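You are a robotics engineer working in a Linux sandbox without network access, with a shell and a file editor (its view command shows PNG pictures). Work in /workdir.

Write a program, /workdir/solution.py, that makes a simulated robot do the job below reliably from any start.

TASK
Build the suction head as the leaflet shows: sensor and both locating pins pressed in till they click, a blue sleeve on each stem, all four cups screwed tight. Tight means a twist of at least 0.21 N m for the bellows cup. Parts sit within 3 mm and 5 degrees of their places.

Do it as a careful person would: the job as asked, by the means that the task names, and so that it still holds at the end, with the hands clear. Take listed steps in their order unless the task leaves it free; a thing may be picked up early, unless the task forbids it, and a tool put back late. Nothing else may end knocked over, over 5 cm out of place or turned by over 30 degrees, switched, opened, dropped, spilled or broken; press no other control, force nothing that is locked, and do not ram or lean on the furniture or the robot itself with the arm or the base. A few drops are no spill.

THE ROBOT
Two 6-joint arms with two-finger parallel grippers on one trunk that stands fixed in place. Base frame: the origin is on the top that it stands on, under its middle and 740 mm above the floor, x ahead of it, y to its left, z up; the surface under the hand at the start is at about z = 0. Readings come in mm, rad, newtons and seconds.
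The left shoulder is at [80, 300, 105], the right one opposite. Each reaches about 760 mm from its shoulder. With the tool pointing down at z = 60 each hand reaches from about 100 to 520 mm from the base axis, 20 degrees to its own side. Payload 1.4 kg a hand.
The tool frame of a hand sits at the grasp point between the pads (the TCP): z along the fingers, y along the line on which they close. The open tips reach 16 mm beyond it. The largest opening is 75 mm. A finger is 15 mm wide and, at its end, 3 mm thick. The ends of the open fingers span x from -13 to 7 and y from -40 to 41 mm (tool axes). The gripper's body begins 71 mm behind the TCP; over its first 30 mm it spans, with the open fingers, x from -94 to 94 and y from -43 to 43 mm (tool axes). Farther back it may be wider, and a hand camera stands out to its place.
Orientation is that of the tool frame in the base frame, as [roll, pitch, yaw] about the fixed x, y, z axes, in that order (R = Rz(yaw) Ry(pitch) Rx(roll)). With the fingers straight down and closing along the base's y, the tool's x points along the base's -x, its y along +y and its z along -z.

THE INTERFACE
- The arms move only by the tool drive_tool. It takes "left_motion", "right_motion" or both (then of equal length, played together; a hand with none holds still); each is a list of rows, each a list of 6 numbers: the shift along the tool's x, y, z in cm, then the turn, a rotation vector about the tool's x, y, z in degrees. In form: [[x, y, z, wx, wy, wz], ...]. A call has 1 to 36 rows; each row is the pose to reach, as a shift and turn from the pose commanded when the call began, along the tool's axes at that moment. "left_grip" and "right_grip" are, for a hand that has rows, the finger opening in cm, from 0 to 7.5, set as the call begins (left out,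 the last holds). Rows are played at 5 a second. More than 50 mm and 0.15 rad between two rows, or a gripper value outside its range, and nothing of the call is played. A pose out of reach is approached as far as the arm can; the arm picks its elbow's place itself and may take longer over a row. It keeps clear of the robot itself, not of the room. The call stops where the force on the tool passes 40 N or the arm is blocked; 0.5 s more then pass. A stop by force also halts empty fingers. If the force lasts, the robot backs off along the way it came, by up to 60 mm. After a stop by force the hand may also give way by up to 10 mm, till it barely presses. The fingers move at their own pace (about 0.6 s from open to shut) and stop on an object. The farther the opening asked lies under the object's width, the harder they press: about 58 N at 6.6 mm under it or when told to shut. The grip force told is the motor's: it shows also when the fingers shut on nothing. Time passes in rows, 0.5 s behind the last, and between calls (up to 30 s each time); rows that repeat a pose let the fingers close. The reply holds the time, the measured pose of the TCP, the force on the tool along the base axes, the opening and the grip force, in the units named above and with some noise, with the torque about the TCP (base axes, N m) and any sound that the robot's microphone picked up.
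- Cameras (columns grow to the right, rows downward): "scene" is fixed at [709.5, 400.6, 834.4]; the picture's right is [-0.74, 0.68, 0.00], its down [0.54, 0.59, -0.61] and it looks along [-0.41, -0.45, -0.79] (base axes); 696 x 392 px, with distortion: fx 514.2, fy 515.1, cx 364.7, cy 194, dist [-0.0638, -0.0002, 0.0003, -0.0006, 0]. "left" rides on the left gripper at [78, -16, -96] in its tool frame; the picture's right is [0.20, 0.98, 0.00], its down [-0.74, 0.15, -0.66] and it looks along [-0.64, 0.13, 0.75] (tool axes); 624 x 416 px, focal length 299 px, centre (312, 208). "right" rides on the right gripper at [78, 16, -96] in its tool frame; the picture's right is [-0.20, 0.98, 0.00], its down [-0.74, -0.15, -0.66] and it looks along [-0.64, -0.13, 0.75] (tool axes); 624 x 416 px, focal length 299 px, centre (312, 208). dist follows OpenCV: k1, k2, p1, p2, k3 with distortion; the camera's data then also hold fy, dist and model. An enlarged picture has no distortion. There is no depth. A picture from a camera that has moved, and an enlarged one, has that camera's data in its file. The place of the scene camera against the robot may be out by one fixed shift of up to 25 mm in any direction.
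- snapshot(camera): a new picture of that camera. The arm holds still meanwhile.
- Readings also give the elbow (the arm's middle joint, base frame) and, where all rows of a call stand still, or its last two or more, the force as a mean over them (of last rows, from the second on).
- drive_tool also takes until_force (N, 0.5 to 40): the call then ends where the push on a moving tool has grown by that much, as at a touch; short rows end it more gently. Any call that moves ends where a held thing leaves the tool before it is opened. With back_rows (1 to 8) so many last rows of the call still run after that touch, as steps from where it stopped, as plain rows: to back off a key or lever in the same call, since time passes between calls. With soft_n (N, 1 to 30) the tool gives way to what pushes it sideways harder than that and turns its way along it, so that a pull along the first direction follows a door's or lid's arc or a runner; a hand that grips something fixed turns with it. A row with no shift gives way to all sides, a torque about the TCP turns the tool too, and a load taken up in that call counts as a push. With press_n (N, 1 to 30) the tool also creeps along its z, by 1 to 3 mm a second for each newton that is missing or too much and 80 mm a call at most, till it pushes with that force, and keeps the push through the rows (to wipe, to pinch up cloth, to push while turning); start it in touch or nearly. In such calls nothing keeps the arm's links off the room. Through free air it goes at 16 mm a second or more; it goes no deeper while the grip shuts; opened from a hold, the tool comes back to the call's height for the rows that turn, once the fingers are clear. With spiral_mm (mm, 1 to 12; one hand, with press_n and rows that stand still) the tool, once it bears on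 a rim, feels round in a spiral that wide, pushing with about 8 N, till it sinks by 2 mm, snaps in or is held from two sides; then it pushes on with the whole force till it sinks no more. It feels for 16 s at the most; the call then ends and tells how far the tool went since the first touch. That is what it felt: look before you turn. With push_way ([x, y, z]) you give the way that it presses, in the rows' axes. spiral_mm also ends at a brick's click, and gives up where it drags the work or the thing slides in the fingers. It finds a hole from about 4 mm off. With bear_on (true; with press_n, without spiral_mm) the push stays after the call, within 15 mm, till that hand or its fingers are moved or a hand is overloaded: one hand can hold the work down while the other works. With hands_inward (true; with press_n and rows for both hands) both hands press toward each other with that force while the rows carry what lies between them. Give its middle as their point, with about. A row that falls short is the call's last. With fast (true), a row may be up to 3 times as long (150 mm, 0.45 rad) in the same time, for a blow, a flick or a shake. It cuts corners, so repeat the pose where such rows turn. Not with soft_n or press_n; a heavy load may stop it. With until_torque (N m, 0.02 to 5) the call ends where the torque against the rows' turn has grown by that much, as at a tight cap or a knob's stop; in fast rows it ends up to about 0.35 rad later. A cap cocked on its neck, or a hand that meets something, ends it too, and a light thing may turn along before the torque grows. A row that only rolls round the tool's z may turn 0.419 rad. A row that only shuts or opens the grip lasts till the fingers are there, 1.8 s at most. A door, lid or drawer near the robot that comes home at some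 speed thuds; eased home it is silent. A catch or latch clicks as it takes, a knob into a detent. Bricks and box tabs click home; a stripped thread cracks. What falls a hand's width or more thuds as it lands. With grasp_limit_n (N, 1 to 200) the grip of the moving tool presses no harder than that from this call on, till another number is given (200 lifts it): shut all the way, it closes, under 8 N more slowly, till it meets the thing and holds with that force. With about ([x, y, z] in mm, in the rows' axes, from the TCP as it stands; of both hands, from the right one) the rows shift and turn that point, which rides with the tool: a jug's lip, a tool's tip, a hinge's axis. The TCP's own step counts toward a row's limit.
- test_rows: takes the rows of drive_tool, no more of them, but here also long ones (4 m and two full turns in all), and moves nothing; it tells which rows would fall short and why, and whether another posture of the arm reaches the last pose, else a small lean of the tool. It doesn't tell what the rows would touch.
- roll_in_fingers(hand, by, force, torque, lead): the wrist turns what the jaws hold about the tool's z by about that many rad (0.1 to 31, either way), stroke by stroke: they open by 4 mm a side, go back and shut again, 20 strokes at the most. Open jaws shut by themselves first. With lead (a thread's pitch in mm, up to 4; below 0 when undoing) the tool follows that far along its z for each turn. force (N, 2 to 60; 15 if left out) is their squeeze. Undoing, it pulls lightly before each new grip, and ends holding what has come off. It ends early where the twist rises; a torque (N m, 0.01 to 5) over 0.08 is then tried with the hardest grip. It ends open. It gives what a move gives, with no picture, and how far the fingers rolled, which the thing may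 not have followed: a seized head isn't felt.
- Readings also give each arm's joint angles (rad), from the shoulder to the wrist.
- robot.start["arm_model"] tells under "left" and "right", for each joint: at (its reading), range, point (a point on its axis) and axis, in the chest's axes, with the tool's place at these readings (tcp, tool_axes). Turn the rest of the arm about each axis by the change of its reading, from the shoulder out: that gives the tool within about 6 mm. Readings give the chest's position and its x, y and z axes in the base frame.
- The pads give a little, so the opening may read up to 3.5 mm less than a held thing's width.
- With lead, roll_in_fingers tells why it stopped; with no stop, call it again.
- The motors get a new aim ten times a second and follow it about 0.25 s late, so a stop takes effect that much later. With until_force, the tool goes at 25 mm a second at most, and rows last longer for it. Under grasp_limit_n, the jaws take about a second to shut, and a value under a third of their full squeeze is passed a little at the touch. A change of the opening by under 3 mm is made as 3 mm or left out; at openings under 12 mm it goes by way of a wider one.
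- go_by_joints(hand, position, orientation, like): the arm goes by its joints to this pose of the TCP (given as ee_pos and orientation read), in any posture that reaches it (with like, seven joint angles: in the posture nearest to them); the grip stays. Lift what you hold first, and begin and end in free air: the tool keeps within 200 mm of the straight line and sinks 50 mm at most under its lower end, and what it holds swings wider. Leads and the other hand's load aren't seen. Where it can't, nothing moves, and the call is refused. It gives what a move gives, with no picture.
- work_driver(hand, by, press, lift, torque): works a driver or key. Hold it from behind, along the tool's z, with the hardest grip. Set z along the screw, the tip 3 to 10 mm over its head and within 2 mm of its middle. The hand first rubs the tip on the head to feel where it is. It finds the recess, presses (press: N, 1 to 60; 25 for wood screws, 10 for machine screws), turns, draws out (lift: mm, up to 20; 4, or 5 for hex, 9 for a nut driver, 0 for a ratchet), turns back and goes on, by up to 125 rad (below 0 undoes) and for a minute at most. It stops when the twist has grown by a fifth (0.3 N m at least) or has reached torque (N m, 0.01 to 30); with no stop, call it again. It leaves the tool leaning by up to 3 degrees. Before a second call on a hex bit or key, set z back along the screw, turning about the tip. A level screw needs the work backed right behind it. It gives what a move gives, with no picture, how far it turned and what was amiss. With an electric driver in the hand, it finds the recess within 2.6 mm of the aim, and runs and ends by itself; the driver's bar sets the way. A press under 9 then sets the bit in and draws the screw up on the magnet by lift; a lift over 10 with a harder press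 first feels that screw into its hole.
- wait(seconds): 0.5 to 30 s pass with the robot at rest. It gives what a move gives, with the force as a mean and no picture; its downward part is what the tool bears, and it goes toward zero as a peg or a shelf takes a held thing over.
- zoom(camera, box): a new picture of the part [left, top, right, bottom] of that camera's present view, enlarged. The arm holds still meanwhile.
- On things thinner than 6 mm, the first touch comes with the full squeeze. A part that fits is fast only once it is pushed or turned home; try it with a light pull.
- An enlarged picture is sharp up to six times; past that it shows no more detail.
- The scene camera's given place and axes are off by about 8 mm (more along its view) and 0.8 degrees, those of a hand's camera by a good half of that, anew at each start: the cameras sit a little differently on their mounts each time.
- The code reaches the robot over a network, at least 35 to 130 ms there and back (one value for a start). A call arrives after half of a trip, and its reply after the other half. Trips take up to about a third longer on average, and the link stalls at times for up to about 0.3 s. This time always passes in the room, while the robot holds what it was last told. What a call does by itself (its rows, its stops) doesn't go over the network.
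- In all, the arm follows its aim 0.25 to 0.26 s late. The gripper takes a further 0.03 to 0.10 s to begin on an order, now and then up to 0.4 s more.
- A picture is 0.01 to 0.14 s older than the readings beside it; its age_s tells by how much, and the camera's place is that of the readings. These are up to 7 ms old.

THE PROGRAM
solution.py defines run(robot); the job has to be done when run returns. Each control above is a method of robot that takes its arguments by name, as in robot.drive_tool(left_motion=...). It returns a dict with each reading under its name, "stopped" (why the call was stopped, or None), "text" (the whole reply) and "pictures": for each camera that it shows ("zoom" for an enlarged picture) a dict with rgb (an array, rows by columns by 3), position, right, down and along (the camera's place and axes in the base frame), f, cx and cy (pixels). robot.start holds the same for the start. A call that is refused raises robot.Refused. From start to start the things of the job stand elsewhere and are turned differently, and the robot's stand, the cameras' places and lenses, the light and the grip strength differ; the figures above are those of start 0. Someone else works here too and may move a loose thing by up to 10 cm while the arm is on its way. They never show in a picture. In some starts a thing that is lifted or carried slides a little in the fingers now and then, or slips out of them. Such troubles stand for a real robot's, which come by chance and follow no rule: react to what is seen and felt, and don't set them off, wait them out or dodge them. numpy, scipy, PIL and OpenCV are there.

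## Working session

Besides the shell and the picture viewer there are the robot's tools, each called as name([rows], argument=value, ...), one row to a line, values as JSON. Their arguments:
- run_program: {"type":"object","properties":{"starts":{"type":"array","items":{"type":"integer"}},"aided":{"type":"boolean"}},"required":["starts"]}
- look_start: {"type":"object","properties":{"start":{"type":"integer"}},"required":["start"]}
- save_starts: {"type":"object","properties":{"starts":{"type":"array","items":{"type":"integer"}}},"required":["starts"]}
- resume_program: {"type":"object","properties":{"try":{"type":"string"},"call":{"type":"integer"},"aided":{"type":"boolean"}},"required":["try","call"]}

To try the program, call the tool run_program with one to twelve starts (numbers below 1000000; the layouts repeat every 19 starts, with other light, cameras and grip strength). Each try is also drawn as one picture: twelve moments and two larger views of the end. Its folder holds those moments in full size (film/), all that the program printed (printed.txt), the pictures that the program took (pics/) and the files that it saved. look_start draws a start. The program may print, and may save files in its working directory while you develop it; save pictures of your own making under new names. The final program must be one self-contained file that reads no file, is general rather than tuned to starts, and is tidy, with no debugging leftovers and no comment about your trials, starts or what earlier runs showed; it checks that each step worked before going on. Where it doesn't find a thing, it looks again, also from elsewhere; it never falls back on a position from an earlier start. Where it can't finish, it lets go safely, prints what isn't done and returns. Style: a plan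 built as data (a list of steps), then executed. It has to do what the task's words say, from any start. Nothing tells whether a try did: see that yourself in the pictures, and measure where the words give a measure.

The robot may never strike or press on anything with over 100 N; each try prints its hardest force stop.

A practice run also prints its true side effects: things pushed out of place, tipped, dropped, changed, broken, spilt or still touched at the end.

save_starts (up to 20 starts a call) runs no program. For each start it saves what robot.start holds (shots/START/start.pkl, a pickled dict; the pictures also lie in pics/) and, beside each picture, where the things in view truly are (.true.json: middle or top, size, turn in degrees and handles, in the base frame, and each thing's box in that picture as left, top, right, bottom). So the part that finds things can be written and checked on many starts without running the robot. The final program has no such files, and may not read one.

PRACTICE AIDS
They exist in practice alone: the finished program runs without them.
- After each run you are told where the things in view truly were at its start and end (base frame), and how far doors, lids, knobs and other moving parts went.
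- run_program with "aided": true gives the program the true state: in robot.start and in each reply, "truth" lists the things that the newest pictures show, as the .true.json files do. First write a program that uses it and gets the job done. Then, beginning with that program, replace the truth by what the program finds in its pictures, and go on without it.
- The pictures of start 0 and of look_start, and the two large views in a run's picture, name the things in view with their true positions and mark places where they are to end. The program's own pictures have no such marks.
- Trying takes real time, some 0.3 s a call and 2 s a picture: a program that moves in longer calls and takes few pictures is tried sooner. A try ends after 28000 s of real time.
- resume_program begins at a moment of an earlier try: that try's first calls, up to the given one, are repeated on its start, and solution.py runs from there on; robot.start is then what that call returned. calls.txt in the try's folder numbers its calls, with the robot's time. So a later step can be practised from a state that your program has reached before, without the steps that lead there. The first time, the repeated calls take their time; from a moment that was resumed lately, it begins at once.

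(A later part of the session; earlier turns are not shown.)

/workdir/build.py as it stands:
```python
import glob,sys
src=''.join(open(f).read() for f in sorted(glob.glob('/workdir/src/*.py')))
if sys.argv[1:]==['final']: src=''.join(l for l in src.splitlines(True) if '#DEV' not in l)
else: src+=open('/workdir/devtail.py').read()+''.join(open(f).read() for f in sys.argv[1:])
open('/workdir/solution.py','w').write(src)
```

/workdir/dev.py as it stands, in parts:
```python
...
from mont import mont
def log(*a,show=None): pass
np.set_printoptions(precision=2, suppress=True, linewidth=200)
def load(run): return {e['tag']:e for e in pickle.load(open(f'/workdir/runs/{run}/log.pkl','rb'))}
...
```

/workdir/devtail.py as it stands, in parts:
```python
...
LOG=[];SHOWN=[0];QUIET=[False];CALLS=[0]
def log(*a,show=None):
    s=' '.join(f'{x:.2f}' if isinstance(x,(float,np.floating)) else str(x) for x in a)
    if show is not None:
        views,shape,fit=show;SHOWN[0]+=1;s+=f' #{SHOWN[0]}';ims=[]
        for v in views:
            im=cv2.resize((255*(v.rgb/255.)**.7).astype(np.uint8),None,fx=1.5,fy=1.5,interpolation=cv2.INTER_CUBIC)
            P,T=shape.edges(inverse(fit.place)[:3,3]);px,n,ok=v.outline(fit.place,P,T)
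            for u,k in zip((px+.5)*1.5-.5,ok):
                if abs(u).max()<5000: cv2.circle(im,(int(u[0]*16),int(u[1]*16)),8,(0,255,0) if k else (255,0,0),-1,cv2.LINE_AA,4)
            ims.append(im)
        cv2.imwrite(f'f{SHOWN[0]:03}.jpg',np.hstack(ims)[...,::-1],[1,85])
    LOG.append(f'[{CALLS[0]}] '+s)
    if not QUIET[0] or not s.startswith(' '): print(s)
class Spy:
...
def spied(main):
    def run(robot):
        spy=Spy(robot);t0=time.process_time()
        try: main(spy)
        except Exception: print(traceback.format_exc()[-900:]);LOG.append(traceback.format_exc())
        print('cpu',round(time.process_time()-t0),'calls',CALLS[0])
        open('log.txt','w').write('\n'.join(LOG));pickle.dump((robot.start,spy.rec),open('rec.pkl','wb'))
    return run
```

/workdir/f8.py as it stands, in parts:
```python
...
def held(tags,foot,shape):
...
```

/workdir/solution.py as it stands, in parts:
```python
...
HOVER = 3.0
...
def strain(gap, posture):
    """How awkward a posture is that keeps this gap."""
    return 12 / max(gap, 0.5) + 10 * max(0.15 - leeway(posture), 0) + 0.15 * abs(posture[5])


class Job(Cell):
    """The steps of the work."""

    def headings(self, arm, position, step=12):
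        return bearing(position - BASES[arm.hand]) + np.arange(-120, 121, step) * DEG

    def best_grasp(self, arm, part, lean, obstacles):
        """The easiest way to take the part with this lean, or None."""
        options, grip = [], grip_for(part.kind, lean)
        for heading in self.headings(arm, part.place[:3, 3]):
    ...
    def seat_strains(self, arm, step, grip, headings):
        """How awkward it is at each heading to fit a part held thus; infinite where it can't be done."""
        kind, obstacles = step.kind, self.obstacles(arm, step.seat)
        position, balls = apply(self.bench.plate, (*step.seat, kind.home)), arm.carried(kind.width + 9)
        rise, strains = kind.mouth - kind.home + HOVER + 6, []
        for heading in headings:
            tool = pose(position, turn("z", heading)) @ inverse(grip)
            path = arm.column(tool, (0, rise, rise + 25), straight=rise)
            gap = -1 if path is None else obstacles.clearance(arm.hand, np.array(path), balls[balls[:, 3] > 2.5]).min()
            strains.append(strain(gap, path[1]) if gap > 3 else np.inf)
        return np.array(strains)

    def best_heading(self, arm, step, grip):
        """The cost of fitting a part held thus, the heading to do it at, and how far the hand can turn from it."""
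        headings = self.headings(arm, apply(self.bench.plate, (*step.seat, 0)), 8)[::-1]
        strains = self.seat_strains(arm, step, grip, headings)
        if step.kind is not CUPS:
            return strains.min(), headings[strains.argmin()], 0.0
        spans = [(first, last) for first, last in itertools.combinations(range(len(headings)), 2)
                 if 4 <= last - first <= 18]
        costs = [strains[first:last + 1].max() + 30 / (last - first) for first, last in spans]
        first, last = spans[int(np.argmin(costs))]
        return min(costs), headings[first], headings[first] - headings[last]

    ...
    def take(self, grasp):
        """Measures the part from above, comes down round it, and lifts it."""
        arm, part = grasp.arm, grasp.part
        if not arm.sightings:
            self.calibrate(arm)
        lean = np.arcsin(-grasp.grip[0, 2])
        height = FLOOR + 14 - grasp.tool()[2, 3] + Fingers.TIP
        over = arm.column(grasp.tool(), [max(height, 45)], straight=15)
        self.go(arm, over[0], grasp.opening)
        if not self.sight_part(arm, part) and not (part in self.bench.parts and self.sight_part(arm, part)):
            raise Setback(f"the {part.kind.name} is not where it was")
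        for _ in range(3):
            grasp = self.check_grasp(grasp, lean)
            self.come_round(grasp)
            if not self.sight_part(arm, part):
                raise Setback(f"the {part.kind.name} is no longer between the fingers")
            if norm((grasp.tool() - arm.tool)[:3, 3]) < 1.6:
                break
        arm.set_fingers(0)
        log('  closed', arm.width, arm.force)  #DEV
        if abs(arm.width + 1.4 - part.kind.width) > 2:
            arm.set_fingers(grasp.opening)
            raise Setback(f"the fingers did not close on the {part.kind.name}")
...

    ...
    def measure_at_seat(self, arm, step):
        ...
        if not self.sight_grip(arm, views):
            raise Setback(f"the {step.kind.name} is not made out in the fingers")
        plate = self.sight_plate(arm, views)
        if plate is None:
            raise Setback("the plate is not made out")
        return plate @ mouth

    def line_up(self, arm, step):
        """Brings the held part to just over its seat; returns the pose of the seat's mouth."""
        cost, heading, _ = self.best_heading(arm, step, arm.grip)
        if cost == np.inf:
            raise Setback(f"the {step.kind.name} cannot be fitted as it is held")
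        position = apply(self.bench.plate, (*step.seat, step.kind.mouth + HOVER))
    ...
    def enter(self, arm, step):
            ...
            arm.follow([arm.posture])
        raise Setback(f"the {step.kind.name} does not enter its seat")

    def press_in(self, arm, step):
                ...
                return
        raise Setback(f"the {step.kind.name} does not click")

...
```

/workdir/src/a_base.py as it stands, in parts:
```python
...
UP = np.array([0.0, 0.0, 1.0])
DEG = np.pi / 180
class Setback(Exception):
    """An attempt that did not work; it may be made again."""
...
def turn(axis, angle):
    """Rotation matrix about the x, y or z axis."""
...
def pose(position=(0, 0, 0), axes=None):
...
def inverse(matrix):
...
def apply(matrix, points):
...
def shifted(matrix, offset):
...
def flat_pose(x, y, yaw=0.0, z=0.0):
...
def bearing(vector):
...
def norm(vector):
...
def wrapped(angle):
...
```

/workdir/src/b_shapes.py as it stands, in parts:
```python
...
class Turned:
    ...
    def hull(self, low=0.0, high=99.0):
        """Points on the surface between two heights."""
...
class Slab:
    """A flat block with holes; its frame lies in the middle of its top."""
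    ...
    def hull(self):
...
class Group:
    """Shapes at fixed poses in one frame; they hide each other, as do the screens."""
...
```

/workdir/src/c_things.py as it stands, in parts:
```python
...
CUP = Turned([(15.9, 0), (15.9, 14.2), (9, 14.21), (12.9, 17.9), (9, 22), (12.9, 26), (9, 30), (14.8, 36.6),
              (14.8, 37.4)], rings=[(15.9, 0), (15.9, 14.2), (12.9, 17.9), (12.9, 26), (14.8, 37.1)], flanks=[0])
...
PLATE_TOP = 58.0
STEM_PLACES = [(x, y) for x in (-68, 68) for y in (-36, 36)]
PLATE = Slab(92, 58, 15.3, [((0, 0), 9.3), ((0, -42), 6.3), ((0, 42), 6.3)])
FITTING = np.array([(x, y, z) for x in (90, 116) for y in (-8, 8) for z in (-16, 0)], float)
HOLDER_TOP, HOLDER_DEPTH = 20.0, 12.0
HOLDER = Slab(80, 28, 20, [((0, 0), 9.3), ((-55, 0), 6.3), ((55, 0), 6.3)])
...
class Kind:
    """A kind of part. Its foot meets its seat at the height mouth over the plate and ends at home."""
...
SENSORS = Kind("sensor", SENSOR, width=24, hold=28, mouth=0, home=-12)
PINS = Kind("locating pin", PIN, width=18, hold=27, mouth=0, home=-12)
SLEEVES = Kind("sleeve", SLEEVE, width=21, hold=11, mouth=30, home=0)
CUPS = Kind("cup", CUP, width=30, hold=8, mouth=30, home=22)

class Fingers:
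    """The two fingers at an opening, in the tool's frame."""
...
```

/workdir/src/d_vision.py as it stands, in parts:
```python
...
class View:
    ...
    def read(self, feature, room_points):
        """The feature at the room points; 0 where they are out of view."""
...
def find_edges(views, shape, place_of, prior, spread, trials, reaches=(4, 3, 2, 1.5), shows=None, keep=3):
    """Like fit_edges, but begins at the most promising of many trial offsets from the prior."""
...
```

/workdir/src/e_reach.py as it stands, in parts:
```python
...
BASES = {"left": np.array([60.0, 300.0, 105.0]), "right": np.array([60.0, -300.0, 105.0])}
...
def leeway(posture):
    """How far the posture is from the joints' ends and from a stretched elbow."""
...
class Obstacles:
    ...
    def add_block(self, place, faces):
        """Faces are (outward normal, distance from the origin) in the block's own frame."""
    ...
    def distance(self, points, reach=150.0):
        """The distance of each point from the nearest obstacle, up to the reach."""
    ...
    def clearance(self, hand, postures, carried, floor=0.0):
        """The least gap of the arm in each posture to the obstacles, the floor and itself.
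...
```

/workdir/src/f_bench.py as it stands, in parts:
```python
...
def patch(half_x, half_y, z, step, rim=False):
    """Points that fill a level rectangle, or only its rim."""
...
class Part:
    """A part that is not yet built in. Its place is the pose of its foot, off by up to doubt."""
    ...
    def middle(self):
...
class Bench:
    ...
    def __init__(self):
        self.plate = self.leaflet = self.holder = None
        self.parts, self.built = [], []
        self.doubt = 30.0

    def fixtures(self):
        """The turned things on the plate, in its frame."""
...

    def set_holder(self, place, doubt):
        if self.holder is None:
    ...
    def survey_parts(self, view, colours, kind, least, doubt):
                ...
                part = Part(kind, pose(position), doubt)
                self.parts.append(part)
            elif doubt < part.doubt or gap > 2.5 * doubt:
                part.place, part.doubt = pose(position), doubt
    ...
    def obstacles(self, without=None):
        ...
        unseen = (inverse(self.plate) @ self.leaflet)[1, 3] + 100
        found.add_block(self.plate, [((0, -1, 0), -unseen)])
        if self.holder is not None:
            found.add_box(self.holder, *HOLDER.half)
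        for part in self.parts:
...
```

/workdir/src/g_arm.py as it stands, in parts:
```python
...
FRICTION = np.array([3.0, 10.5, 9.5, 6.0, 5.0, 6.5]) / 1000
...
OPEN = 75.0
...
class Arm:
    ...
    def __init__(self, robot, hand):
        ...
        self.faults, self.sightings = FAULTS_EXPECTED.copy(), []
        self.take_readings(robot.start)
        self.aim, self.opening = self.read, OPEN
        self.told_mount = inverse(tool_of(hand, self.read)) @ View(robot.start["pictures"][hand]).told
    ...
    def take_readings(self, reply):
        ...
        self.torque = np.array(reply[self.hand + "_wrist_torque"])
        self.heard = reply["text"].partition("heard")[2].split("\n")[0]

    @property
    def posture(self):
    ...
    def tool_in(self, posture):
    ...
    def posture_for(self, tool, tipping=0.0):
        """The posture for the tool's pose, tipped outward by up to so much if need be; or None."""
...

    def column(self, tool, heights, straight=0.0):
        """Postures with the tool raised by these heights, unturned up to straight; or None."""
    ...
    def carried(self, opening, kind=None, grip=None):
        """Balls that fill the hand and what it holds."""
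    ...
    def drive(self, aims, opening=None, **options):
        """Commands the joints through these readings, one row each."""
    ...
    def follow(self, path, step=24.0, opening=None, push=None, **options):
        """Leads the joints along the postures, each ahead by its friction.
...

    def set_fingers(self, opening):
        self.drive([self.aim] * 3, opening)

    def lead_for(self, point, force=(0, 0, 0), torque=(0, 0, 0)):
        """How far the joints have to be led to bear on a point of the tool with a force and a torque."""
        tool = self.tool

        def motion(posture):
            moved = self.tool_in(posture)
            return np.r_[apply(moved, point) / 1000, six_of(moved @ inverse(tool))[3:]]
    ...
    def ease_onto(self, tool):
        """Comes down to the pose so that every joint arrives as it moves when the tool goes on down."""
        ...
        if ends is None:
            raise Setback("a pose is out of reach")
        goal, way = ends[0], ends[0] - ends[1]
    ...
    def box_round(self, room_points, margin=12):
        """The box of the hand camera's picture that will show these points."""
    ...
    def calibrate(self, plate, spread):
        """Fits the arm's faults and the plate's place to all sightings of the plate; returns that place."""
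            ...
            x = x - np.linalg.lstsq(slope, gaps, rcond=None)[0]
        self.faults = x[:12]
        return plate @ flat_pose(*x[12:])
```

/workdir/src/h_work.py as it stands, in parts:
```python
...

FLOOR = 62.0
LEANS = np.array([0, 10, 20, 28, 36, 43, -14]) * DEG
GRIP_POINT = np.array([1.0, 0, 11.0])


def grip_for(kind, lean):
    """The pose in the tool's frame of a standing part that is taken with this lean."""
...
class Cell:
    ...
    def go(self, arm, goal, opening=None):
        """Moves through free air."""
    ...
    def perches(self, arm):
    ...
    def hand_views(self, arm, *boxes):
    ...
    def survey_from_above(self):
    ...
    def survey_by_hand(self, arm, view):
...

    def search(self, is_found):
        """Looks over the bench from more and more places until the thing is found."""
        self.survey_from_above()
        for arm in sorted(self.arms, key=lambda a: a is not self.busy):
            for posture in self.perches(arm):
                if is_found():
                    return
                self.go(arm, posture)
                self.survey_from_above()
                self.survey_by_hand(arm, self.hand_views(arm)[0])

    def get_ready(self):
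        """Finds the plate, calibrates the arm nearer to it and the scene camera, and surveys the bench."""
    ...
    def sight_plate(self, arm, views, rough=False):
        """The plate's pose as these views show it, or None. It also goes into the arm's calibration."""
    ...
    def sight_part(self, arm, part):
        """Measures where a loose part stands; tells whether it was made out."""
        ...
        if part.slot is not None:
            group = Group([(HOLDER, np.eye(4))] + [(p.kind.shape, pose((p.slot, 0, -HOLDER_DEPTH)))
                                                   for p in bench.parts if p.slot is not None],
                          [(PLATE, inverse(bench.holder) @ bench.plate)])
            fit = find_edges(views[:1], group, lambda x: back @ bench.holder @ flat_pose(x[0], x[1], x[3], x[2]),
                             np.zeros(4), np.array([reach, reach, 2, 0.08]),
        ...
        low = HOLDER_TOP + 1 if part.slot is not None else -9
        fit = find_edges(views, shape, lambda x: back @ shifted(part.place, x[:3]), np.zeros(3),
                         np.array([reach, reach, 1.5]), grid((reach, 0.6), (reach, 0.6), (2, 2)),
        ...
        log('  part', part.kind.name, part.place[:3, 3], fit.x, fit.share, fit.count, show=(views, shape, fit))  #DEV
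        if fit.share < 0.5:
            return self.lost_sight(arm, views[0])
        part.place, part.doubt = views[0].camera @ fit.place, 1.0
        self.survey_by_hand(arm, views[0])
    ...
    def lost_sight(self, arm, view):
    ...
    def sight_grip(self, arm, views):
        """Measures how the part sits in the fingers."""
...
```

```bash
cd /workdir && python - <<'E'
def sub(p,*pairs):
    s=open(p).read()
    for a,b in zip(pairs[::2],pairs[1::2]):
        assert s.count(a)==1,(p,s.count(a),a)
        s=s.replace(a,b)
    open(p,'w').write(s)
open('/workdir/ed.py','w').write('''def sub(p,*pairs):
    p='/workdir/src/'+p;s=open(p).read()
    for a,b in zip(pairs[::2],pairs[1::2]):
        assert s.count(a)==1,(p,s.count(a),a)
        s=s.replace(a,b)
    open(p,'w').write(s)
''')
sub('src/c_things.py',
'CUPS = Kind("cup", CUP, width=30, hold=8, mouth=30, home=22)','CUPS = Kind("cup", CUP, width=31, hold=8, mouth=30, home=22)',
'FITTING = np','PLATE_BLOCK = Slab(91, 57, PLATE_TOP, [])\nFITTING = np')
sub('src/f_bench.py',
'''        found.add_block(self.plate, [((0, -1, 0), -unseen)])
''','''        found.add_block(self.plate, [((0, -1, 0), -unseen)])
        found.add_block(self.plate, [((-1, 0, 0), -630)])
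''',
'''    def set_holder(''','''    def screens(self, frame, without):
        """What may hide a part from a camera, as shapes with their poses in the frame."""
        things = [(shape, self.plate @ place) for shape, place in [(PLATE_BLOCK, np.eye(4))] + self.fixtures()]
        things += [(part.kind.shape, part.place) for part in self.parts if part not in without]
        return [(shape, inverse(frame) @ place) for shape, place in things if norm((place - frame)[:3, 3]) < 250]

    def set_holder(''',
'''        self.parts, self.built = [], []
''','''        self.parts, self.built = [], []
        self.ground = [base[:2] for base in BASES.values()]
''',
'''                self.parts.append(part)
''','''                self.parts.append(part)
''',
)
sub('src/g_arm.py',
'''        self.heard = reply["text"].partition("heard")[2].split("\\n")[0]
''','''        self.heard += reply["text"].partition("heard")[2].split("\\n")[0]
''',
'''        self.take_readings(robot.start)
''','''        self.heard = ""
        self.take_readings(robot.start)
''',
'''        self.drive([self.aim] * 3, opening)
''','''        self.drive([self.aim] * 3, opening)
        if opening:
            self.aim = self.read + np.clip(self.aim - self.read, -FRICTION, FRICTION)

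    def holds(self, kind):
        """Whether the fingers are shut on something as wide as a part of this kind."""
        return self.opening == 0 and abs(self.width + 1.4 - kind.width) < 2.2
''',
'''        self.faults = x[:12]
''','''        self.faults = x[:12]
        DUMP['sightings', self.hand] = (list(self.sightings), self.mount, plate @ flat_pose(*x[12:]))  #DEV
''')
sub('src/h_work.py',
'''            group = Group([(HOLDER, np.eye(4))] + [(p.kind.shape, pose((p.slot, 0, -HOLDER_DEPTH)))
                                                   for p in bench.parts if p.slot is not None],
                          [(PLATE, inverse(bench.holder) @ bench.plate)])
''','''            stock = [p for p in bench.parts if p.slot is not None]
            group = Group([(HOLDER, np.eye(4))] + [(p.kind.shape, pose((p.slot, 0, -HOLDER_DEPTH))) for p in stock],
                          bench.screens(bench.holder, stock))
''',
'''        fit = find_edges(views, shape, lambda x: back @ shifted(part.place, x[:3]), np.zeros(3),''',
'''        shape = Group([(shape, np.eye(4))], bench.screens(part.place, [part]))
        fit = find_edges(views, shape, lambda x: back @ shifted(part.place, x[:3]), np.zeros(3),''',
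'''        if fit.share < 0.5:
            return self.lost_sight(arm, views[0])
''','''        if fit.share < 0.5 or fit.count < 30:
            return self.lost_sight(arm, views[0])
        DUMP.setdefault('parts', []).append((arm.hand, part.kind.name, arm.read, fit.place, views[0].camera))  #DEV
''')
s=open('devtail.py').read()
s=s.replace("LOG=[];","DUMP={};LOG=[];").replace("open('rec.pkl','wb'))","open('rec.pkl','wb'));pickle.dump(DUMP,open('dump.pkl','wb'))")
open('devtail.py','w').write(s)
s=open('dev.py').read()
s=s.replace("def log(","DUMP={}\ndef log(");open('dev.py','w').write(s)
E
cat > src/i_job.py <<'E'


# ---------------------------------------------------------------- taking parts and setting them down

@dataclass
class Grasp:
    """A way to hold a part: its pose in the tool's frame, and the heading that it then has on the bench."""
    cost: float
    arm: Arm
    part: Part
    grip: np.ndarray
    heading: float
    opening: float

    def place(self):
        return pose(self.part.place[:3, 3], turn("z", self.heading))

    def tool(self):
        return self.place() @ inverse(self.grip)

    def path(self):
        """Postures from the grasp up to the one over it from which the part is measured; or None."""
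        over = max(FLOOR + 14 + Fingers.TIP - self.tool()[2, 3], 45)
        return self.arm.column(self.tool(), (0, 15, 35, (35 + over) / 2, over), straight=15)


def strain(gap, posture):
    """How awkward a posture is that keeps this gap."""
    return 12 / max(gap, 0.5) + 10 * max(0.15 - leeway(posture), 0) + 0.15 * abs(posture[5])


def headings_at(arm, position, step):
    """Headings of the hand at a position, in the order in which a screw is turned in."""
    return bearing(position - BASES[arm.hand]) - np.arange(-120, 121, step) * DEG


def is_in_sight(arm, posture, part, obstacles):
    eye = (arm.tool_in(posture) @ arm.mount)[:3, 3]
    return obstacles.distance(np.linspace(part.middle, eye, 20)[1:], 20.0).min() > 0


class Handling(Cell):
    """Choosing parts, taking them and setting them down."""

    def best_grasp(self, arm, part, grip):
        """The easiest way to hold the part with this grip where it is, or None."""
        options, obstacles = [], self.obstacles(arm, part)
        for heading in headings_at(arm, part.place[:3, 3], 12):
            path = Grasp(0.0, arm, part, grip, heading, 0.0).path()
            for play in (14, 8) if path is not None else ():
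                gap = obstacles.clearance(arm.hand, np.array(path), arm.carried(part.kind.width + play)).min()
                if gap > 2:
                    blind = [not is_in_sight(arm, posture, part, obstacles) for posture in (path[0], path[-1])]
                    cost = strain(gap, path[0]) + 6 / play + 2 * blind[0] + 12 * blind[1]
                    options.append(Grasp(cost, arm, part, grip, heading, part.kind.width + play))
        return min(options, key=lambda grasp: grasp.cost, default=None)

    def seat_strains(self, arm, step, grip, headings):
        """How awkward it is at each heading to fit a part held thus; infinite where it can't be done."""
        kind, obstacles = step.kind, self.obstacles(arm, step.seat)
        position, balls = apply(self.bench.plate, (*step.seat, kind.home)), arm.carried(kind.width + PLAY)
        rise, strains = kind.mouth - kind.home + HOVER + 6, []
        for heading in headings:
            tool = pose(position, turn("z", heading)) @ inverse(grip)
            path = arm.column(tool, (0, rise, rise + 25), straight=rise)
            gap = -1 if path is None else obstacles.clearance(arm.hand, np.array(path), balls[balls[:, 3] > 2.5]).min()
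            strains.append(strain(gap, path[1]) if gap > 3 else np.inf)
        return np.array(strains)

    def best_heading(self, arm, step, grip):
        """The cost of fitting a part held thus, the heading to do it at, and how far the hand can turn from it."""
        headings = headings_at(arm, apply(self.bench.plate, (*step.seat, 0)), 8)
        strains = self.seat_strains(arm, step, grip, headings)
        if step.kind is not CUPS:
            return strains.min(), headings[strains.argmin()], 0.0
        spans = [(first, last) for first, last in itertools.combinations(range(len(headings)), 2)
                 if 4 <= last - first <= 18]
        costs = [strains[first:last + 1].max() + 30 / (last - first) for first, last in spans]
        first, last = spans[int(np.argmin(costs))]
        return min(costs), headings[first], headings[first] - headings[last]

    def choose(self, step, parts):
        """The best grasp on one of the parts for the step, or None; it may call for setting the part down."""
        options = []
        for arm in self.arms:
            near = [part for part in parts if norm((part.middle - BASES[arm.hand])[:2]) < 720]
            for lean in LEANS if near else ():
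                grip = grip_for(step.kind, lean)
                fitting = min(self.best_heading(arm, step, grip)[0], REGRIP_COST)
                least = fitting + 4 * abs(lean) + 4 * (not arm.sightings)
                for part in near if least < min((option.cost for option in options), default=np.inf) else ():
                    grasp = self.best_grasp(arm, part, grip)
                    if grasp is not None:
                        grasp.cost += least + 3 * part.failures
                        options.append(grasp)
        return min(options, key=lambda grasp: grasp.cost, default=None)

    def fetch(self, step):
        """The arm that holds a part for the step in a way that lets it be fitted."""
        def choice():
            return self.choose(step, [part for part in self.bench.parts if part.kind is step.kind])

        for _ in range(3):
            if not (self.busy and self.busy.held):
                self.survey_from_above()
                grasp = choice() or self.search(choice)
                if grasp is None:
                    raise Setback(f"no {step.kind.name} is to be found within reach")
                self.take(grasp)
            if self.best_heading(self.busy, step, self.busy.grip)[0] < np.inf:
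                return self.busy
            self.set_down(self.busy, step)
        raise Setback(f"the {step.kind.name} cannot be held so as to fit it")

    def take(self, grasp):
        """Measures the part from above, comes down round it, and lifts it."""
        arm, part, name = grasp.arm, grasp.part, grasp.part.kind.name
        log(name, arm.hand, part.place[:3, 3].round(), 'lean', round(np.arcsin(-grasp.grip[0, 2]) / DEG), 'heading', round(grasp.heading / DEG), 'cost', grasp.cost)  #DEV
        if not arm.sightings:
            self.calibrate(arm)
        part.failures += 1
        self.go(arm, self.free_path(grasp)[-1], grasp.opening)
        if not self.sight_part(arm, part) and not (part in self.bench.parts and self.sight_part(arm, part)):
            raise Setback(f"the {name} is not where it was")
        for _ in range(3):
            self.come_down(grasp)
            if is_in_sight(arm, arm.posture, part, self.obstacles(arm, part)) and not self.sight_part(arm, part):
                raise Setback(f"the {name} is no longer between the fingers")
            if norm((grasp.tool() - arm.tool)[:3, 3]) < 2.2:
                break
        arm.set_fingers(0)
        log('  closed', arm.width, arm.force)  #DEV
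        if not arm.holds(part.kind):
            arm.set_fingers(grasp.opening)
            raise Setback(f"the fingers did not close on the {name}")
        grip = inverse(arm.tool) @ grasp.place()
        arm.held, arm.grip = part, shifted(grip, (0, -apply(grip, UP * part.kind.hold)[1], 0))
        self.bench.parts.remove(part)
        self.bench.ground.append(part.place[:2, 3])
        self.rise(arm)

    def free_path(self, grasp):
        """The grasp's path, if it is still free as the bench is known now."""
        arm, path = grasp.arm, grasp.path()
        obstacles = self.obstacles(arm, grasp.part)
        if path is None or obstacles.clearance(arm.hand, np.array(path), arm.carried(grasp.opening)).min() < 1:
            raise Setback(f"the way to the {grasp.part.kind.name}'s place is not free")
        return path

    def come_down(self, grasp, short=0.0):
        """Brings the hand from over the grasp down to it, or short of it by some height."""
        arm, tool = grasp.arm, grasp.tool()
        self.free_path(grasp)
        height = (arm.tool - tool)[2, 3]
        if height > 20:
            path = arm.column(tool, np.linspace(height, 12, 2 + int(height / 10)), straight=15)
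            if path is None:
                raise Setback("a pose is out of reach")
            arm.follow(path[:1], step=6)
            arm.follow(path[1:], step=10)
        arm.ease_onto(shifted(tool, UP * short))

    def free_spots(self, arm):
        """Places on the table with room round them, those in easy reach of both this arm and the plate first."""
        bench = self.bench
        fitter = min(BASES.values(), key=lambda base: norm(bench.plate[:3, 3] - base))
        table = cv2.convexHull(np.float32(bench.ground + [bench.plate[:2, 3]] + [p.middle[:2] for p in bench.parts]))
        spots = apply(bench.plate, patch(360, 210, -PLATE_TOP, 30))
        room = self.obstacles(arm).distance(spots + 10 * UP, 90.0)
        inside = np.array([cv2.pointPolygonTest(table, tuple(spot[:2]), True) for spot in spots])
        cost = np.abs(norm(spots - fitter) - 370) + 0.3 * norm(spots - BASES[arm.hand]) - 2 * room
        return [spots[k] for k in cost.argsort() if room[k] > 45 and inside[k] > 0]

    def set_down(self, arm, step=None):
        """Stands the held part on the table, where it can be taken with a better grip for the step."""
        kind = arm.held.kind
        for spot in self.free_spots(arm)[:60]:
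            part = Part(kind, pose(spot), 2.0, failures=arm.held.failures - 1)
            grasp = self.best_grasp(arm, part, arm.grip)
            again = step and grasp and self.choose(step, [part])
            if grasp and (step is None or again and again.cost < REGRIP_COST + 3 * part.failures):
                break
        else:
            raise Setback(f"there is no place to set the {kind.name} down")
        log('set down', spot, grasp.heading / DEG)  #DEV
        self.go(arm, grasp.path()[-1])
        views = self.hand_views(arm, arm.box_round(apply(arm.tool @ arm.grip, kind.shape.hull())))
        self.survey_by_hand(arm, views[0])
        if self.sight_grip(arm, views):
            grasp.grip = arm.grip
        self.come_down(grasp, short=4.0)
        self.lower(arm, part.place, 0.5, force=2.5)
        part.place = pose((arm.tool @ arm.grip)[:3, 3] * (1, 1, 0))
        self.let_go(arm)
        self.bench.parts.append(part)
        self.rise(arm)

    def depth(self, arm, mouth):
        """How far the foot of the held part is under a pose."""
        return -(inverse(mouth) @ arm.tool @ arm.grip)[2, 3]

    def lower(self, arm, mouth, depth, force=0.0):
        """Leads the part's foot so deep under the pose, and bears on it with a force."""
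        way, down = depth - self.depth(arm, mouth), -mouth[:3, 2]
        path = [arm.reach(shifted(arm.tool, down * part)) for part in np.linspace(0, way, 2 + int(abs(way) / 6))[1:]]
        arm.follow(path, step=3, push=arm.lead_for(arm.grip[:3, 3], down * force))
        log('  lowered', depth, force, (inverse(mouth) @ arm.tool @ arm.grip)[:3, 3], (inverse(mouth) @ arm.tool @ arm.grip)[:2, 2] / DEG, arm.force, arm.heard)  #DEV

    def let_go(self, arm):
        arm.relax()
        arm.set_fingers(arm.held.kind.width + PLAY)
        arm.held = None
E
cat > src/j_fit.py <<'E'


# ---------------------------------------------------------------- fitting parts

PITCH = 1.25
TWIST = 0.47
CUP_ENTRY = 3.8


class Job(Handling):
    """The steps of the work."""

    def measure_at_seat(self, arm, step):
        """The pose of the seat's mouth; what the hand holds is measured afresh in the same pictures."""
        points = apply(self.bench.plate, patch(10, 10, 0, 20) + (*step.seat, 0))
        views = self.hand_views(arm, arm.box_round(np.vstack([points, apply(arm.tool @ arm.grip, step.kind.shape.hull())])))
        if arm.held and not self.sight_grip(arm, views):
            raise Setback(f"the {step.kind.name} is not made out in the fingers")
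        plate = self.sight_plate(arm, views)
        if plate is None:
            raise Setback("the plate is not made out")
        return plate @ pose((*step.seat, step.kind.mouth))

    def go_over_seat(self, arm, step, heading, opening=None):
        position = apply(self.bench.plate, (*step.seat, step.kind.mouth + HOVER))
        self.go(arm, arm.column(pose(position, turn("z", heading)) @ inverse(arm.grip), [25], straight=6)[0], opening)

    def line_up(self, arm, step):
        """Brings the held part to just over its seat; returns the pose of the seat's mouth."""
        cost, heading, _ = self.best_heading(arm, step, arm.grip)
        if cost == np.inf:
            raise Setback(f"the {step.kind.name} cannot be fitted as it is held")
        self.go_over_seat(arm, step, heading)
        for attempt in range(6):
            mouth = self.measure_at_seat(arm, step)
            foot = inverse(mouth) @ arm.tool @ arm.grip
            log('  foot', foot[:3, 3], foot[:2, 2] / DEG)  #DEV
            if foot[2, 3] < HOVER + 3 and norm(foot[:2, 3]) < 0.4 + 0.12 * attempt and norm(foot[:2, 2]) < 1.2 * DEG:
                break
            arm.ease_onto(mouth @ flat_pose(0, 0, heading - bearing(mouth[:, 0]), HOVER) @ inverse(arm.grip))
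        return mouth

    def enter(self, step):
        """Fetches a part and lowers it until its foot is in the seat; returns the arm and the seat's mouth."""
        arm = self.fetch(step)
        for _ in range(5):
            mouth = self.line_up(arm, step)
            arm.heard = ""
            self.lower(arm, mouth, 5.0, force=1.0)
            if self.depth(arm, mouth) > 2.5:
                return arm, mouth
            log('missed')  #DEV
            self.withdraw(arm, mouth)
        raise Setback(f"the {step.kind.name} does not enter its seat")

    def withdraw(self, arm, mouth):
        self.lower(arm, mouth, -8.0)
        arm.relax()

    def leave(self, arm, step):
        self.let_go(arm)
        self.bench.built.append((step.kind, step.seat))
        self.rise(arm, step.kind.shape.height - step.kind.hold + 12)

    def press_in(self, step):
        """Presses a part into its hole, harder and harder, until it clicks."""
        arm, mouth = self.enter(step)
        for force in (2, 6, 10, 15, 20, 25, 30):
            self.lower(arm, mouth, -step.kind.home, force)
            if "snap" in arm.heard or "click" in arm.heard:
                return self.leave(arm, step)
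        self.withdraw(arm, mouth)
        raise Setback(f"the {step.kind.name} does not click")

    def slide_on(self, step):
        """Slides a sleeve down its stem to the plate."""
        arm, mouth = self.enter(step)
        self.lower(arm, mouth, step.kind.mouth - 3)
        for force in (1, 3, 6):
            self.lower(arm, mouth, step.kind.mouth, force)
            if self.depth(arm, mouth) > step.kind.mouth - 1.5:
                return self.leave(arm, step)
        self.withdraw(arm, mouth)
        raise Setback("the sleeve does not go down its stem")

    def start_on_thread(self, step):
        """Sets a cup on its stem and gives it a first turn."""
        arm, mouth = self.enter(step)
        _, heading, span = self.best_heading(arm, step, arm.grip)
        try:
            self.stroke(arm, mouth, heading - span)
        finally:
            if arm.holds(CUPS):
                self.leave(arm, step)

    def round_stem(self, arm, mouth, heading, depth):
        """The posture in which the hand holds a cup at this heading and depth."""
        return arm.reach(mouth @ flat_pose(0, 0, heading - bearing(mouth[:, 0]), -depth) @ inverse(arm.grip))

    def angle_to(self, arm, heading):
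        """How far the hand has to turn inward to get to the heading."""
        return wrapped(bearing((arm.tool @ arm.grip)[:, 0]) - heading - 1.2) + 1.2

    def stroke(self, arm, mouth, last):
        """Turns the cup in until the hand has the last heading; tells whether the twist rose before that."""
        angle, depth = self.angle_to(arm, last), self.depth(arm, mouth)
        path = [self.round_stem(arm, mouth, last + angle - turned, depth + PITCH * turned / (2 * np.pi))
                for turned in np.linspace(0, angle, 2 + int(abs(angle) / 0.16))[1:]]
        try:
            arm.follow(path, push=arm.lead_for(arm.grip[:3, 3], -2 * UP), until_torque=0.35)
        except Stop as stop:
            log('  stop', str(stop)[20:60], self.angle_to(arm, last) / DEG, arm.torque)  #DEV
            if "torque" not in str(stop):
                raise
            return True
        log('  stroke', angle / DEG, (inverse(mouth) @ arm.tool @ arm.grip)[:3, 3], arm.force, arm.torque, arm.width)  #DEV
        return False

    def snug(self, arm, mouth, last, idle):
        """Turns on in small steps; tells whether the twist got to its mark over the idle one."""
        depth, before = self.depth(arm, mouth), 0.0
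        for left in np.arange(self.angle_to(arm, last) - 4 * DEG, -4 * DEG, -4 * DEG)[:8]:
            arm.follow([self.round_stem(arm, mouth, last + left, depth)], push=np.zeros(6))
            twist = arm.torque[2] - idle
            log('  snug', left / DEG, self.angle_to(arm, last) / DEG, twist, arm.force, arm.heard)  #DEV
            if twist > TWIST and before > 0.6 * TWIST:
                return True
            before = twist
        return False

    def tighten(self, step):
        """Screws a started cup home, stroke by stroke, and twists it tight."""
        ways = [(self.best_heading(arm, step, grip_for(CUPS, lean)), arm, lean) for arm in self.arms for lean in LEANS]
        (cost, first, span), arm, lean = min(ways, key=lambda way: way[0][0] + 10 * abs(way[2]) + 4 * (not way[1].sightings))
        if cost == np.inf:
            raise Setback("no hand can get round the cup")
        if not arm.sightings:
            self.calibrate(arm)
        arm.grip, opening = grip_for(CUPS, lean), CUPS.width + PLAY
        self.go_over_seat(arm, step, first, opening)
        mouth, depth, idle = self.measure_at_seat(arm, step), CUP_ENTRY, [0.05]
        arm.ease_onto(mouth @ flat_pose(0, 0, first - bearing(mouth[:, 0]), HOVER + 6) @ inverse(arm.grip))
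        arm.ease_onto(mouth @ flat_pose(0, 0, first - bearing(mouth[:, 0]), -depth) @ inverse(arm.grip))
        for count in range(int(6 * 2 * np.pi / span)):
            arm.set_fingers(0)
            if not arm.holds(CUPS):
                raise Setback("the fingers did not close on the cup")
            tight = False
            if self.stroke(arm, mouth, first - span):
                tight = self.snug(arm, mouth, first - span, np.clip(np.median(idle), 0, 0.2))
            else:
                idle.append(arm.torque[2])
            turned = span - self.angle_to(arm, first - span)
            depth = min(depth + PITCH * turned / (2 * np.pi), CUPS.mouth - CUPS.home)
            arm.relax()
            arm.set_fingers(opening)
            if tight:
                log('tight', round(np.degrees(count * span + turned)), 'lean', round(lean / DEG), 'idle', np.median(idle))  #DEV
                return self.rise(arm, CUP.height)
            arm.follow([self.round_stem(arm, mouth, first - angle, depth) for angle in np.linspace(turned, 0, 12)[1:]])
        raise Setback("the cup does not get tight")

    # -- going on after a setback

    def get_free(self):
        """Opens fingers that hold nothing, and lifts the hand clear."""
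        arm = self.busy
        if arm is None:
            return
        if arm.held and not arm.holds(arm.held.kind):
            log('lost', arm.width, arm.heard)  #DEV
            arm.held = None
        if not arm.held and arm.opening == 0:
            arm.relax()
            arm.set_fingers(max(arm.width + PLAY, 30))
        self.rise(arm, 20)

    def carry_out(self, step):
        """Does the step, beginning anew after each setback; the last setback is passed on."""
        for attempts_left in reversed(range(6)):
            try:
                return step.action(self, step)
            except (Setback, self.robot.Refused) as setback:
                log('SETBACK', step.kind.name, step.seat, setback)  #DEV
                self.get_free()
                if not attempts_left:
                    raise

    def finish(self):
        """Sets down what is still held and takes the hand out of the way."""
        if self.busy is not None:
            if self.busy.held:
                self.set_down(self.busy)
            self.go(self.busy, self.homes[self.busy], OPEN)
E
cat > src/k_run.py <<'E'


# ---------------------------------------------------------------- the plan

@dataclass(frozen=True)
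class Step:
    action: object
    kind: Kind
    seat: tuple

    def __str__(self):
        return f"{self.action.__name__.replace('_', ' ')}: {self.kind.name} at {self.seat} on the plate"


PLAN = ([Step(Job.press_in, SENSORS, (0, 0))]
        + [Step(Job.press_in, PINS, (0, y)) for y in (-42, 42)]
        + [Step(Job.slide_on, SLEEVES, seat) for seat in STEM_PLACES]
        + [Step(action, CUPS, seat) for seat in STEM_PLACES for action in (Job.start_on_thread, Job.tighten)])


def run(robot):
    job, undone = Job(robot), list(PLAN)
    try:
        job.get_ready()
        log('plate', job.bench.plate[:3, 3], bearing(job.bench.plate[:, 0]) / DEG, len(job.bench.parts))  #DEV
        while undone:
            job.carry_out(undone[0])
            undone.pop(0)
    except (Setback, robot.Refused) as setback:
        print(f"Stopped: {setback}. Not done:", *undone, sep="\n  ")
    try:
        job.finish()
    except (Setback, robot.Refused) as setback:
        print(f"The hands could not be cleared: {setback}.")
    if not undone:
        print("The suction head is built.")
E
python - <<'E'
import sys;sys.path.insert(0,'/workdir')
from ed import sub
sub('h_work.py','FLOOR = 62.0\n','FLOOR = 62.0\nHOVER = 3.0\nPLAY = 9.0\nREGRIP_COST = 20.0\n',
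'''    def search(self, is_found):
        """Looks over the bench from more and more places until the thing is found."""
        self.survey_from_above()
        for arm in sorted(self.arms, key=lambda a: a is not self.busy):
            for posture in self.perches(arm):
                if is_found():
                    return
                self.go(arm, posture)
                self.survey_from_above()
                self.survey_by_hand(arm, self.hand_views(arm)[0])
''','''    def search(self, wanted):
        """Looks over the bench from more and more places until wanted() gives something; returns that, or None."""
        for arm in sorted(self.arms, key=lambda a: a is not self.busy):
            for posture in self.perches(arm):
                self.go(arm, posture)
                self.survey_from_above()
                self.survey_by_hand(arm, self.hand_views(arm)[0])
                found = wanted()
                if found:
                    return found
        return None
''')
sub('g_arm.py','''    def column(self''','''    def reach(self, tool):
        """The posture for a pose that has to be reached."""
        posture = self.posture_for(tool)
        if posture is None:
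            raise Setback("a pose is out of reach")
        return posture

    def column(self''',
'''    def set_fingers(''','''    def relax(self):
        """Stops bearing on anything."""
        self.follow([self.posture])

    def set_fingers(''')
E
cat > dv.py <<'E'
run=spied(run)
QUIET[0]=True
E
python - <<'E'
s=open('/workdir/devtail.py').read()
s=s.replace("if not QUIET[0] or not s.startswith(' '): print(s)","if not QUIET[0] or s.startswith(('SETBACK','lost','!')): print(s[:150])")
open('/workdir/devtail.py','w').write(s)
E
python build.py dv.py; python -c "import solution"
```

```text
(no output)
```

run_program(starts=[1,2,3])

```text
start 1: the program ran to its end; ended at 1135 s after 619 calls; force stops 0; side effects: none; picture: runs/013_start1/film.png
truly, at the start (base frame, mm): spacer sleeve middle [245.0, -185.0, 11.0], turned -81.0 degrees; spacer sleeve middle [172.0, -136.0, 11.0], turned -111.0 degrees; spacer sleeve middle [320.0, -530.0, 11.0], turned -102.0 degrees; spacer sleeve middle [255.0, -426.0, 11.0], turned -53.0 degrees; bellows cup middle [366.0, -139.0, 19.0], turned 153.0 degrees; bellows cup middle [379.0, 14.0, 19.0], turned 179.0 degrees; bellows cup middle [177.0, -436.0, 19.0], turned -159.0 degrees; bellows cup middle [211.0, -547.0, 19.0], turned 164.0 degrees; locating pin middle [418.0, -363.0, 37.0], turned 162.0 degrees; locating pin middle [384.0, -468.0, 37.0], turned 162.0 degrees; part sensor middle [401.0, -416.0, 36.0], turned 162.0 degrees; pin holder middle [401.0, -416.0, 10.0], turned -108.0 degrees
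truly, at the end (base frame, mm): spacer sleeve middle [354.0, -357.0, 69.0], turned 165.0 degrees; spacer sleeve middle [354.0, -222.0, 69.0], turned -143.0 degrees; spacer sleeve middle [281.0, -222.0, 69.0], turned -65.0 degrees; spacer sleeve middle [282.0, -358.0, 69.0], turned 53.0 degrees; bellows cup middle [282.0, -222.0, 98.0], turned -124.0 degrees; bellows cup middle [354.0, -358.0, 98.0], turned -168.0 degrees; bellows cup middle [282.0, -358.0, 98.0], turned -123.0 degrees; bellows cup middle [354.0, -222.0, 98.0], turned -49.0 degrees; locating pin middle [360.0, -290.0, 75.0], turned -139.0 degrees; locating pin middle [276.0, -290.0, 75.0], turned -48.0 degrees; part sensor middle [318.0, -290.0, 74.0], turned -178.0 degrees; pin holder middle [401.0, -416.0, 10.0], turned -108.0 degrees
The suction head is built.
cpu 46 calls 619

start 2: the program ran to its end; ended at 956 s after 544 calls; force stops 0; side effects: none; picture: runs/013_start2/film.png
truly, at the start (base frame, mm): spacer sleeve middle [222.0, -119.0, 11.0], turned -46.0 degrees; spacer sleeve middle [286.0, -8.0, 11.0], turned -46.0 degrees; spacer sleeve middle [368.0, -359.0, 11.0], turned -51.0 degrees; spacer sleeve middle [434.0, -344.0, 11.0], turned -47.0 degrees; bellows cup middle [200.0, 16.0, 19.0], turned -150.0 degrees; bellows cup middle [415.0, -467.0, 19.0], turned -100.0 degrees; bellows cup middle [570.0, -404.0, 19.0], turned -159.0 degrees; locating pin middle [490.0, -239.0, 37.0], turned -133.0 degrees; locating pin middle [570.0, -313.0, 37.0], turned -133.0 degrees; part sensor middle [530.0, -276.0, 36.0], turned -133.0 degrees; leaflet middle [490.0, 12.0, 133.0], turned -49.0 degrees
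truly, at the end (base frame, mm): spacer sleeve middle [433.0, -215.0, 69.0], turned 135.0 degrees; spacer sleeve middle [382.0, -266.0, 69.0], turned -131.0 degrees; spacer sleeve middle [336.0, -118.0, 69.0], turned 9.0 degrees; spacer sleeve middle [286.0, -169.0, 69.0], turned 8.0 degrees; bellows cup middle [65.0, -66.0, 19.0], turned -127.0 degrees; bellows cup middle [337.0, -119.0, 98.0], turned -94.0 degrees; bellows cup middle [286.0, -170.0, 98.0], turned 58.0 degrees; bellows cup middle [575.0, -407.0, 15.0], turned -120.0 degrees; locating pin middle [330.0, -222.0, 75.0], turned 136.0 degrees; locating pin middle [389.0, -163.0, 75.0], turned 11.0 degrees; part sensor middle [359.0, -192.0, 74.0], turned -8.0 degrees; leaflet middle [490.0, 12.0, 133.0], turned -49.0 degrees; pin holder middle [529.0, -276.0, 10.0], turned -43.0 degrees
SETBACK locating pin (0, 42) the locating pin is no longer between the fingers
SETBACK cup (68, -36) the cup is no longer between the fingers
SETBACK cup (68, -36) the cup is not where it was
SETBACK cup (68, -36) the way to the cup's place is not free
SETBACK cup (68, -36) the cup is not where it was
SETBACK cup (68, -36) the cup is no longer between the fingers
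SETBACK cup (68, -36) the cup is not where it was
Stopped: the cup is not where it was. Not done:
  start on thread: cup at (68, -36) on the plate
  tighten: cup at (68, -36) on the plate
  start on thread: cup at (68, 36) on the plate
  tighten: cup at (68, 36) on the plate
cpu 50 calls 544

start 3: the program ran to its end; ended at 1361 s after 794 calls; force stops 0; side effects: none; picture: runs/013_start3/film.png
truly, at the start (base frame, mm): spacer sleeve middle [232.0, 283.0, 11.0], turned -150.0 degrees; spacer sleeve middle [436.0, 216.0, 11.0], turned -102.0 degrees; spacer sleeve middle [79.0, -10.0, 11.0], turned -109.0 degrees; spacer sleeve middle [188.0, 51.0, 11.0], turned -109.0 degrees; bellows cup middle [309.0, 311.0, 19.0], turned 148.0 degrees; bellows cup middle [454.0, 311.0, 19.0], turned 109.0 degrees; bellows cup middle [60.0, -147.0, 19.0], turned 116.0 degrees; bellows cup middle [93.0, -92.0, 19.0], turned 131.0 degrees; locating pin middle [298.0, -79.0, 37.0], turned 125.0 degrees; locating pin middle [208.0, -142.0, 37.0], turned 125.0 degrees; part sensor middle [253.0, -111.0, 36.0], turned 125.0 degrees; pin holder middle [253.0, -111.0, 10.0], turned -145.0 degrees; leaflet middle [578.0, 48.0, 133.0], turned -123.0 degrees
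truly, at the end (base frame, mm): spacer sleeve middle [280.0, -8.0, 69.0], turned -81.0 degrees; bellows cup middle [376.0, 88.0, 98.0], turned -159.0 degrees; bellows cup middle [325.0, 139.0, 98.0], turned 165.0 degrees; bellows cup middle [60.0, -147.0, 19.0], turned 116.0 degrees; bellows cup middle [229.0, 42.0, 98.0], turned -168.0 degrees; locating pin middle [273.0, 95.0, 75.0], turned 156.0 degrees; locating pin middle [332.0, 35.0, 75.0], turned 151.0 degrees; part sensor middle [303.0, 65.0, 74.0], turned 147.0 degrees; pin holder middle [255.0, -110.0, 10.0], turned -145.0 degrees; leaflet middle [578.0, 48.0, 133.0], turned -123.0 degrees
SETBACK sensor (0, 0) the sensor is not made out in the fingers
SETBACK locating pin (0, 42) the way to the locating pin's place is not free
SETBACK locating pin (0, 42) the locating pin is no longer between the fingers
SETBACK cup (-68, -36) the plate is not made out
SETBACK cup (68, 36) the cup is not where it was
SETBACK cup (68, 36) the cup is not where it was
SETBACK cup (68, 36) no cup is to be found within reach
SETBACK cup (68, 36) no cup is to be found within reach
SETBACK cup (68, 36) no cup is to be found within reach
SETBACK cup (68, 36) no cup is to be found within reach
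Stopped: no cup is to be found within reach. Not done:
  start on thread: cup at (68, 36) on the plate
  tighten: cup at (68, 36) on the plate
cpu 111 calls 794
```

```bash
cd /workdir && grep -v -e '  stroke' -e '  lowered' -e '  foot' -e '  grip' -e '  plate' runs/013_start2/log.txt | cut -c1-130 | sed -n '12,200p' | grep -v snug | tail -62
```

```text
[141]   part locating pin [ 558.64 -302.67   10.9 ] [-0.87 -0.8  -0.8 ] 0.73 136 #51
[147]   holder [-1.66  0.21 -1.25 -0.  ] 0.77 248 #52
[147]   part locating pin [ 559.69 -303.97    9.64] [-1.27 -0.24 -0.17] 0.82 119 #53
[151]   holder [ 0.43 -0.32 -0.38 -0.  ] 0.68 228 #54
[151]   part locating pin [ 559.57 -303.46    9.26] [-0.6  -0.64  0.19] 0.75 140 #55
[155]   holder [ 0.51 -0.42 -0.34  0.  ] 0.70 228 #56
[155]   part locating pin [ 559.51 -302.76    8.92] [-0.46 -0.52  0.42] 0.76 141 #57
[156]   closed 16.80 [-3.1  0.4 -0.1]
[177] sleeve right [ 423. -342.    0.] lean 0 heading -7 cost 1.79
[180]   part sleeve [ 423.46 -341.8     0.  ] [-2.43  3.34 -0.21] 0.89 198 #64
[186]   part sleeve [ 421.03 -338.46   -0.21] [0.02 2.38 0.39] 0.95 210 #65
[190]   part sleeve [ 421.05 -336.08    0.18] [-0.56  0.63 -0.46] 0.91 202 #66
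[191]   closed 19.70 [ 1.7 -0.9  2.3]
[218] sleeve right [ 354. -354.    0.] lean 0 heading -34 cost 1.81
[221]   part sleeve [ 354.18 -353.68    0.  ] [ 0.32  0.33 -0.84] 0.88 196 #77
[227]   part sleeve [ 354.5  -353.35   -0.84] [0.18 2.26 0.21] 0.90 199 #78
[231]   part sleeve [ 354.69 -351.09   -0.64] [ 0.06 -0.03 -0.11] 0.88 196 #79
[232]   closed 19.10 [-0.2 -0.5  2.6]
[255] sleeve right [267.   4.   0.] lean 0 heading 92 cost 1.84
[258]   part sleeve [266.95   3.55   0.  ] [ 2.55 -5.78  2.5 ] 0.65 143 #88
[264]   part sleeve [269.49  -2.23   2.5 ] [-0.57  1.02  1.03] 0.81 180 #89
[265]   closed 19.70 [-0.9 -0.2  0.4]
[289] sleeve right [ 204. -107.    0.] lean 0 heading 113 cost 2.08
[292]   part sleeve [ 203.95 -107.45    0.  ] [ 4.13 -5.38  1.48] 0.85 188 #98
[298]   part sleeve [ 208.08 -112.84    1.48] [-0.99 -0.06 -0.1 ] 0.86 191 #99
[299]   closed 18.60 [ 0.3 -0.2  0.2]
[320] cup right [ 405. -462.    0.] lean 0 heading -25 cost 3.70
[323]   part cup [ 405.18 -461.68    0.  ] [-2.05  0.26  0.61] 0.67 266 #106
[329]   part cup [ 403.14 -461.42    0.61] [ 0.56  2.05 -0.76] 0.66 276 #107
[333]   part cup [ 403.7  -459.37   -0.15] [0.02 0.25 1.07] 0.66 276 #108
[334]   closed 29.60 [ 1.4 -0.7 -0.3]
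[399]   stop d: stopped in row 23 (right hand): the t 47.99 [-0.13 -0.06 -0.05]
[407] tight 980 lean 0 idle 0.06
[409] cup right [174.  30.   0.] lean 0 heading 71 cost 3.79
[412]   part cup [174.18  30.32   0.  ] [ 9.02 -8.42  4.74] 0.64 257 #120
[418]   part cup [183.21  21.9    4.74] [-0.68 -0.17 -0.02] 0.62 266 #121
[419]   closed 30.70 [-0.3 -1.3  0.9]
[480]   stop d: stopped in row 3 (right hand): the to 128.05 [ 0.35 -0.39 -0.05]
[486] tight 972 lean 0 idle 0.05
[488] cup right [ 564. -399.    0.] lean 0 heading -119 cost 3.95
[492]   part cup [ 564.46 -398.8     0.  ] [-2.9   1.51  2.41] 0.67 270 #129
[498]   part cup [ 561.57 -397.28    2.41] [-5.86  1.66  1.82] 0.37 124 #130
[498] SETBACK cup (68, -36) the cup is no longer between the fingers
[500] cup right [ 562. -397.    2.] lean 0 heading -119 cost 6.70
[504]   part cup [ 561.57 -397.28    2.41] [ 3.15  5.38 -1.11] 0.37 145 #131
[506]   part cup [ 561.57 -397.28    2.41] [-2.74  0.87 -0.99] 0.38 149 #132
[506] SETBACK cup (68, -36) the cup is not where it was
[508] cup right [ 51. -71.   0.] lean 0 heading 8 cost 5.57
[512]   part cup [ 50.93 -71.4    0.  ] [-2.28 10.01  4.81] 0.68 264 #133
[512] SETBACK cup (68, -36) the way to the cup's place is not free
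[514] cup right [ 562. -397.    2.] lean 0 heading -119 cost 9.70
[518]   part cup [ 561.57 -397.28    2.41] [ 3.74  3.27 -2.28] 0.39 151 #134
[520]   part cup [ 561.57 -397.28    2.41] [ 4.06  3.65 -1.76] 0.39 154 #135
[520] SETBACK cup (68, -36) the cup is not where it was
[522] cup right [ 49. -61.   5.] lean -14 heading 9 cost 11.63
[526]   part cup [ 48.65 -61.4    4.81] [-0.66 -1.44  0.57] 0.70 248 #136
[532]   part cup [ 47.99 -62.84   5.38] [ 0.06 -0.2   2.79] 0.46 170 #137
[532] SETBACK cup (68, -36) the cup is no longer between the fingers
[534] cup right [ 562. -397.    2.] lean 0 heading -119 cost 12.70
[539]   part cup [ 561.57 -397.28    2.41] [-3.57 -3.16 -2.42] 0.34 133 #138
[541]   part cup [ 561.57 -397.28    2.41] [-3.45 -3.01 -2.02] 0.37 145 #139
[541] SETBACK cup (68, -36) the cup is not where it was
```

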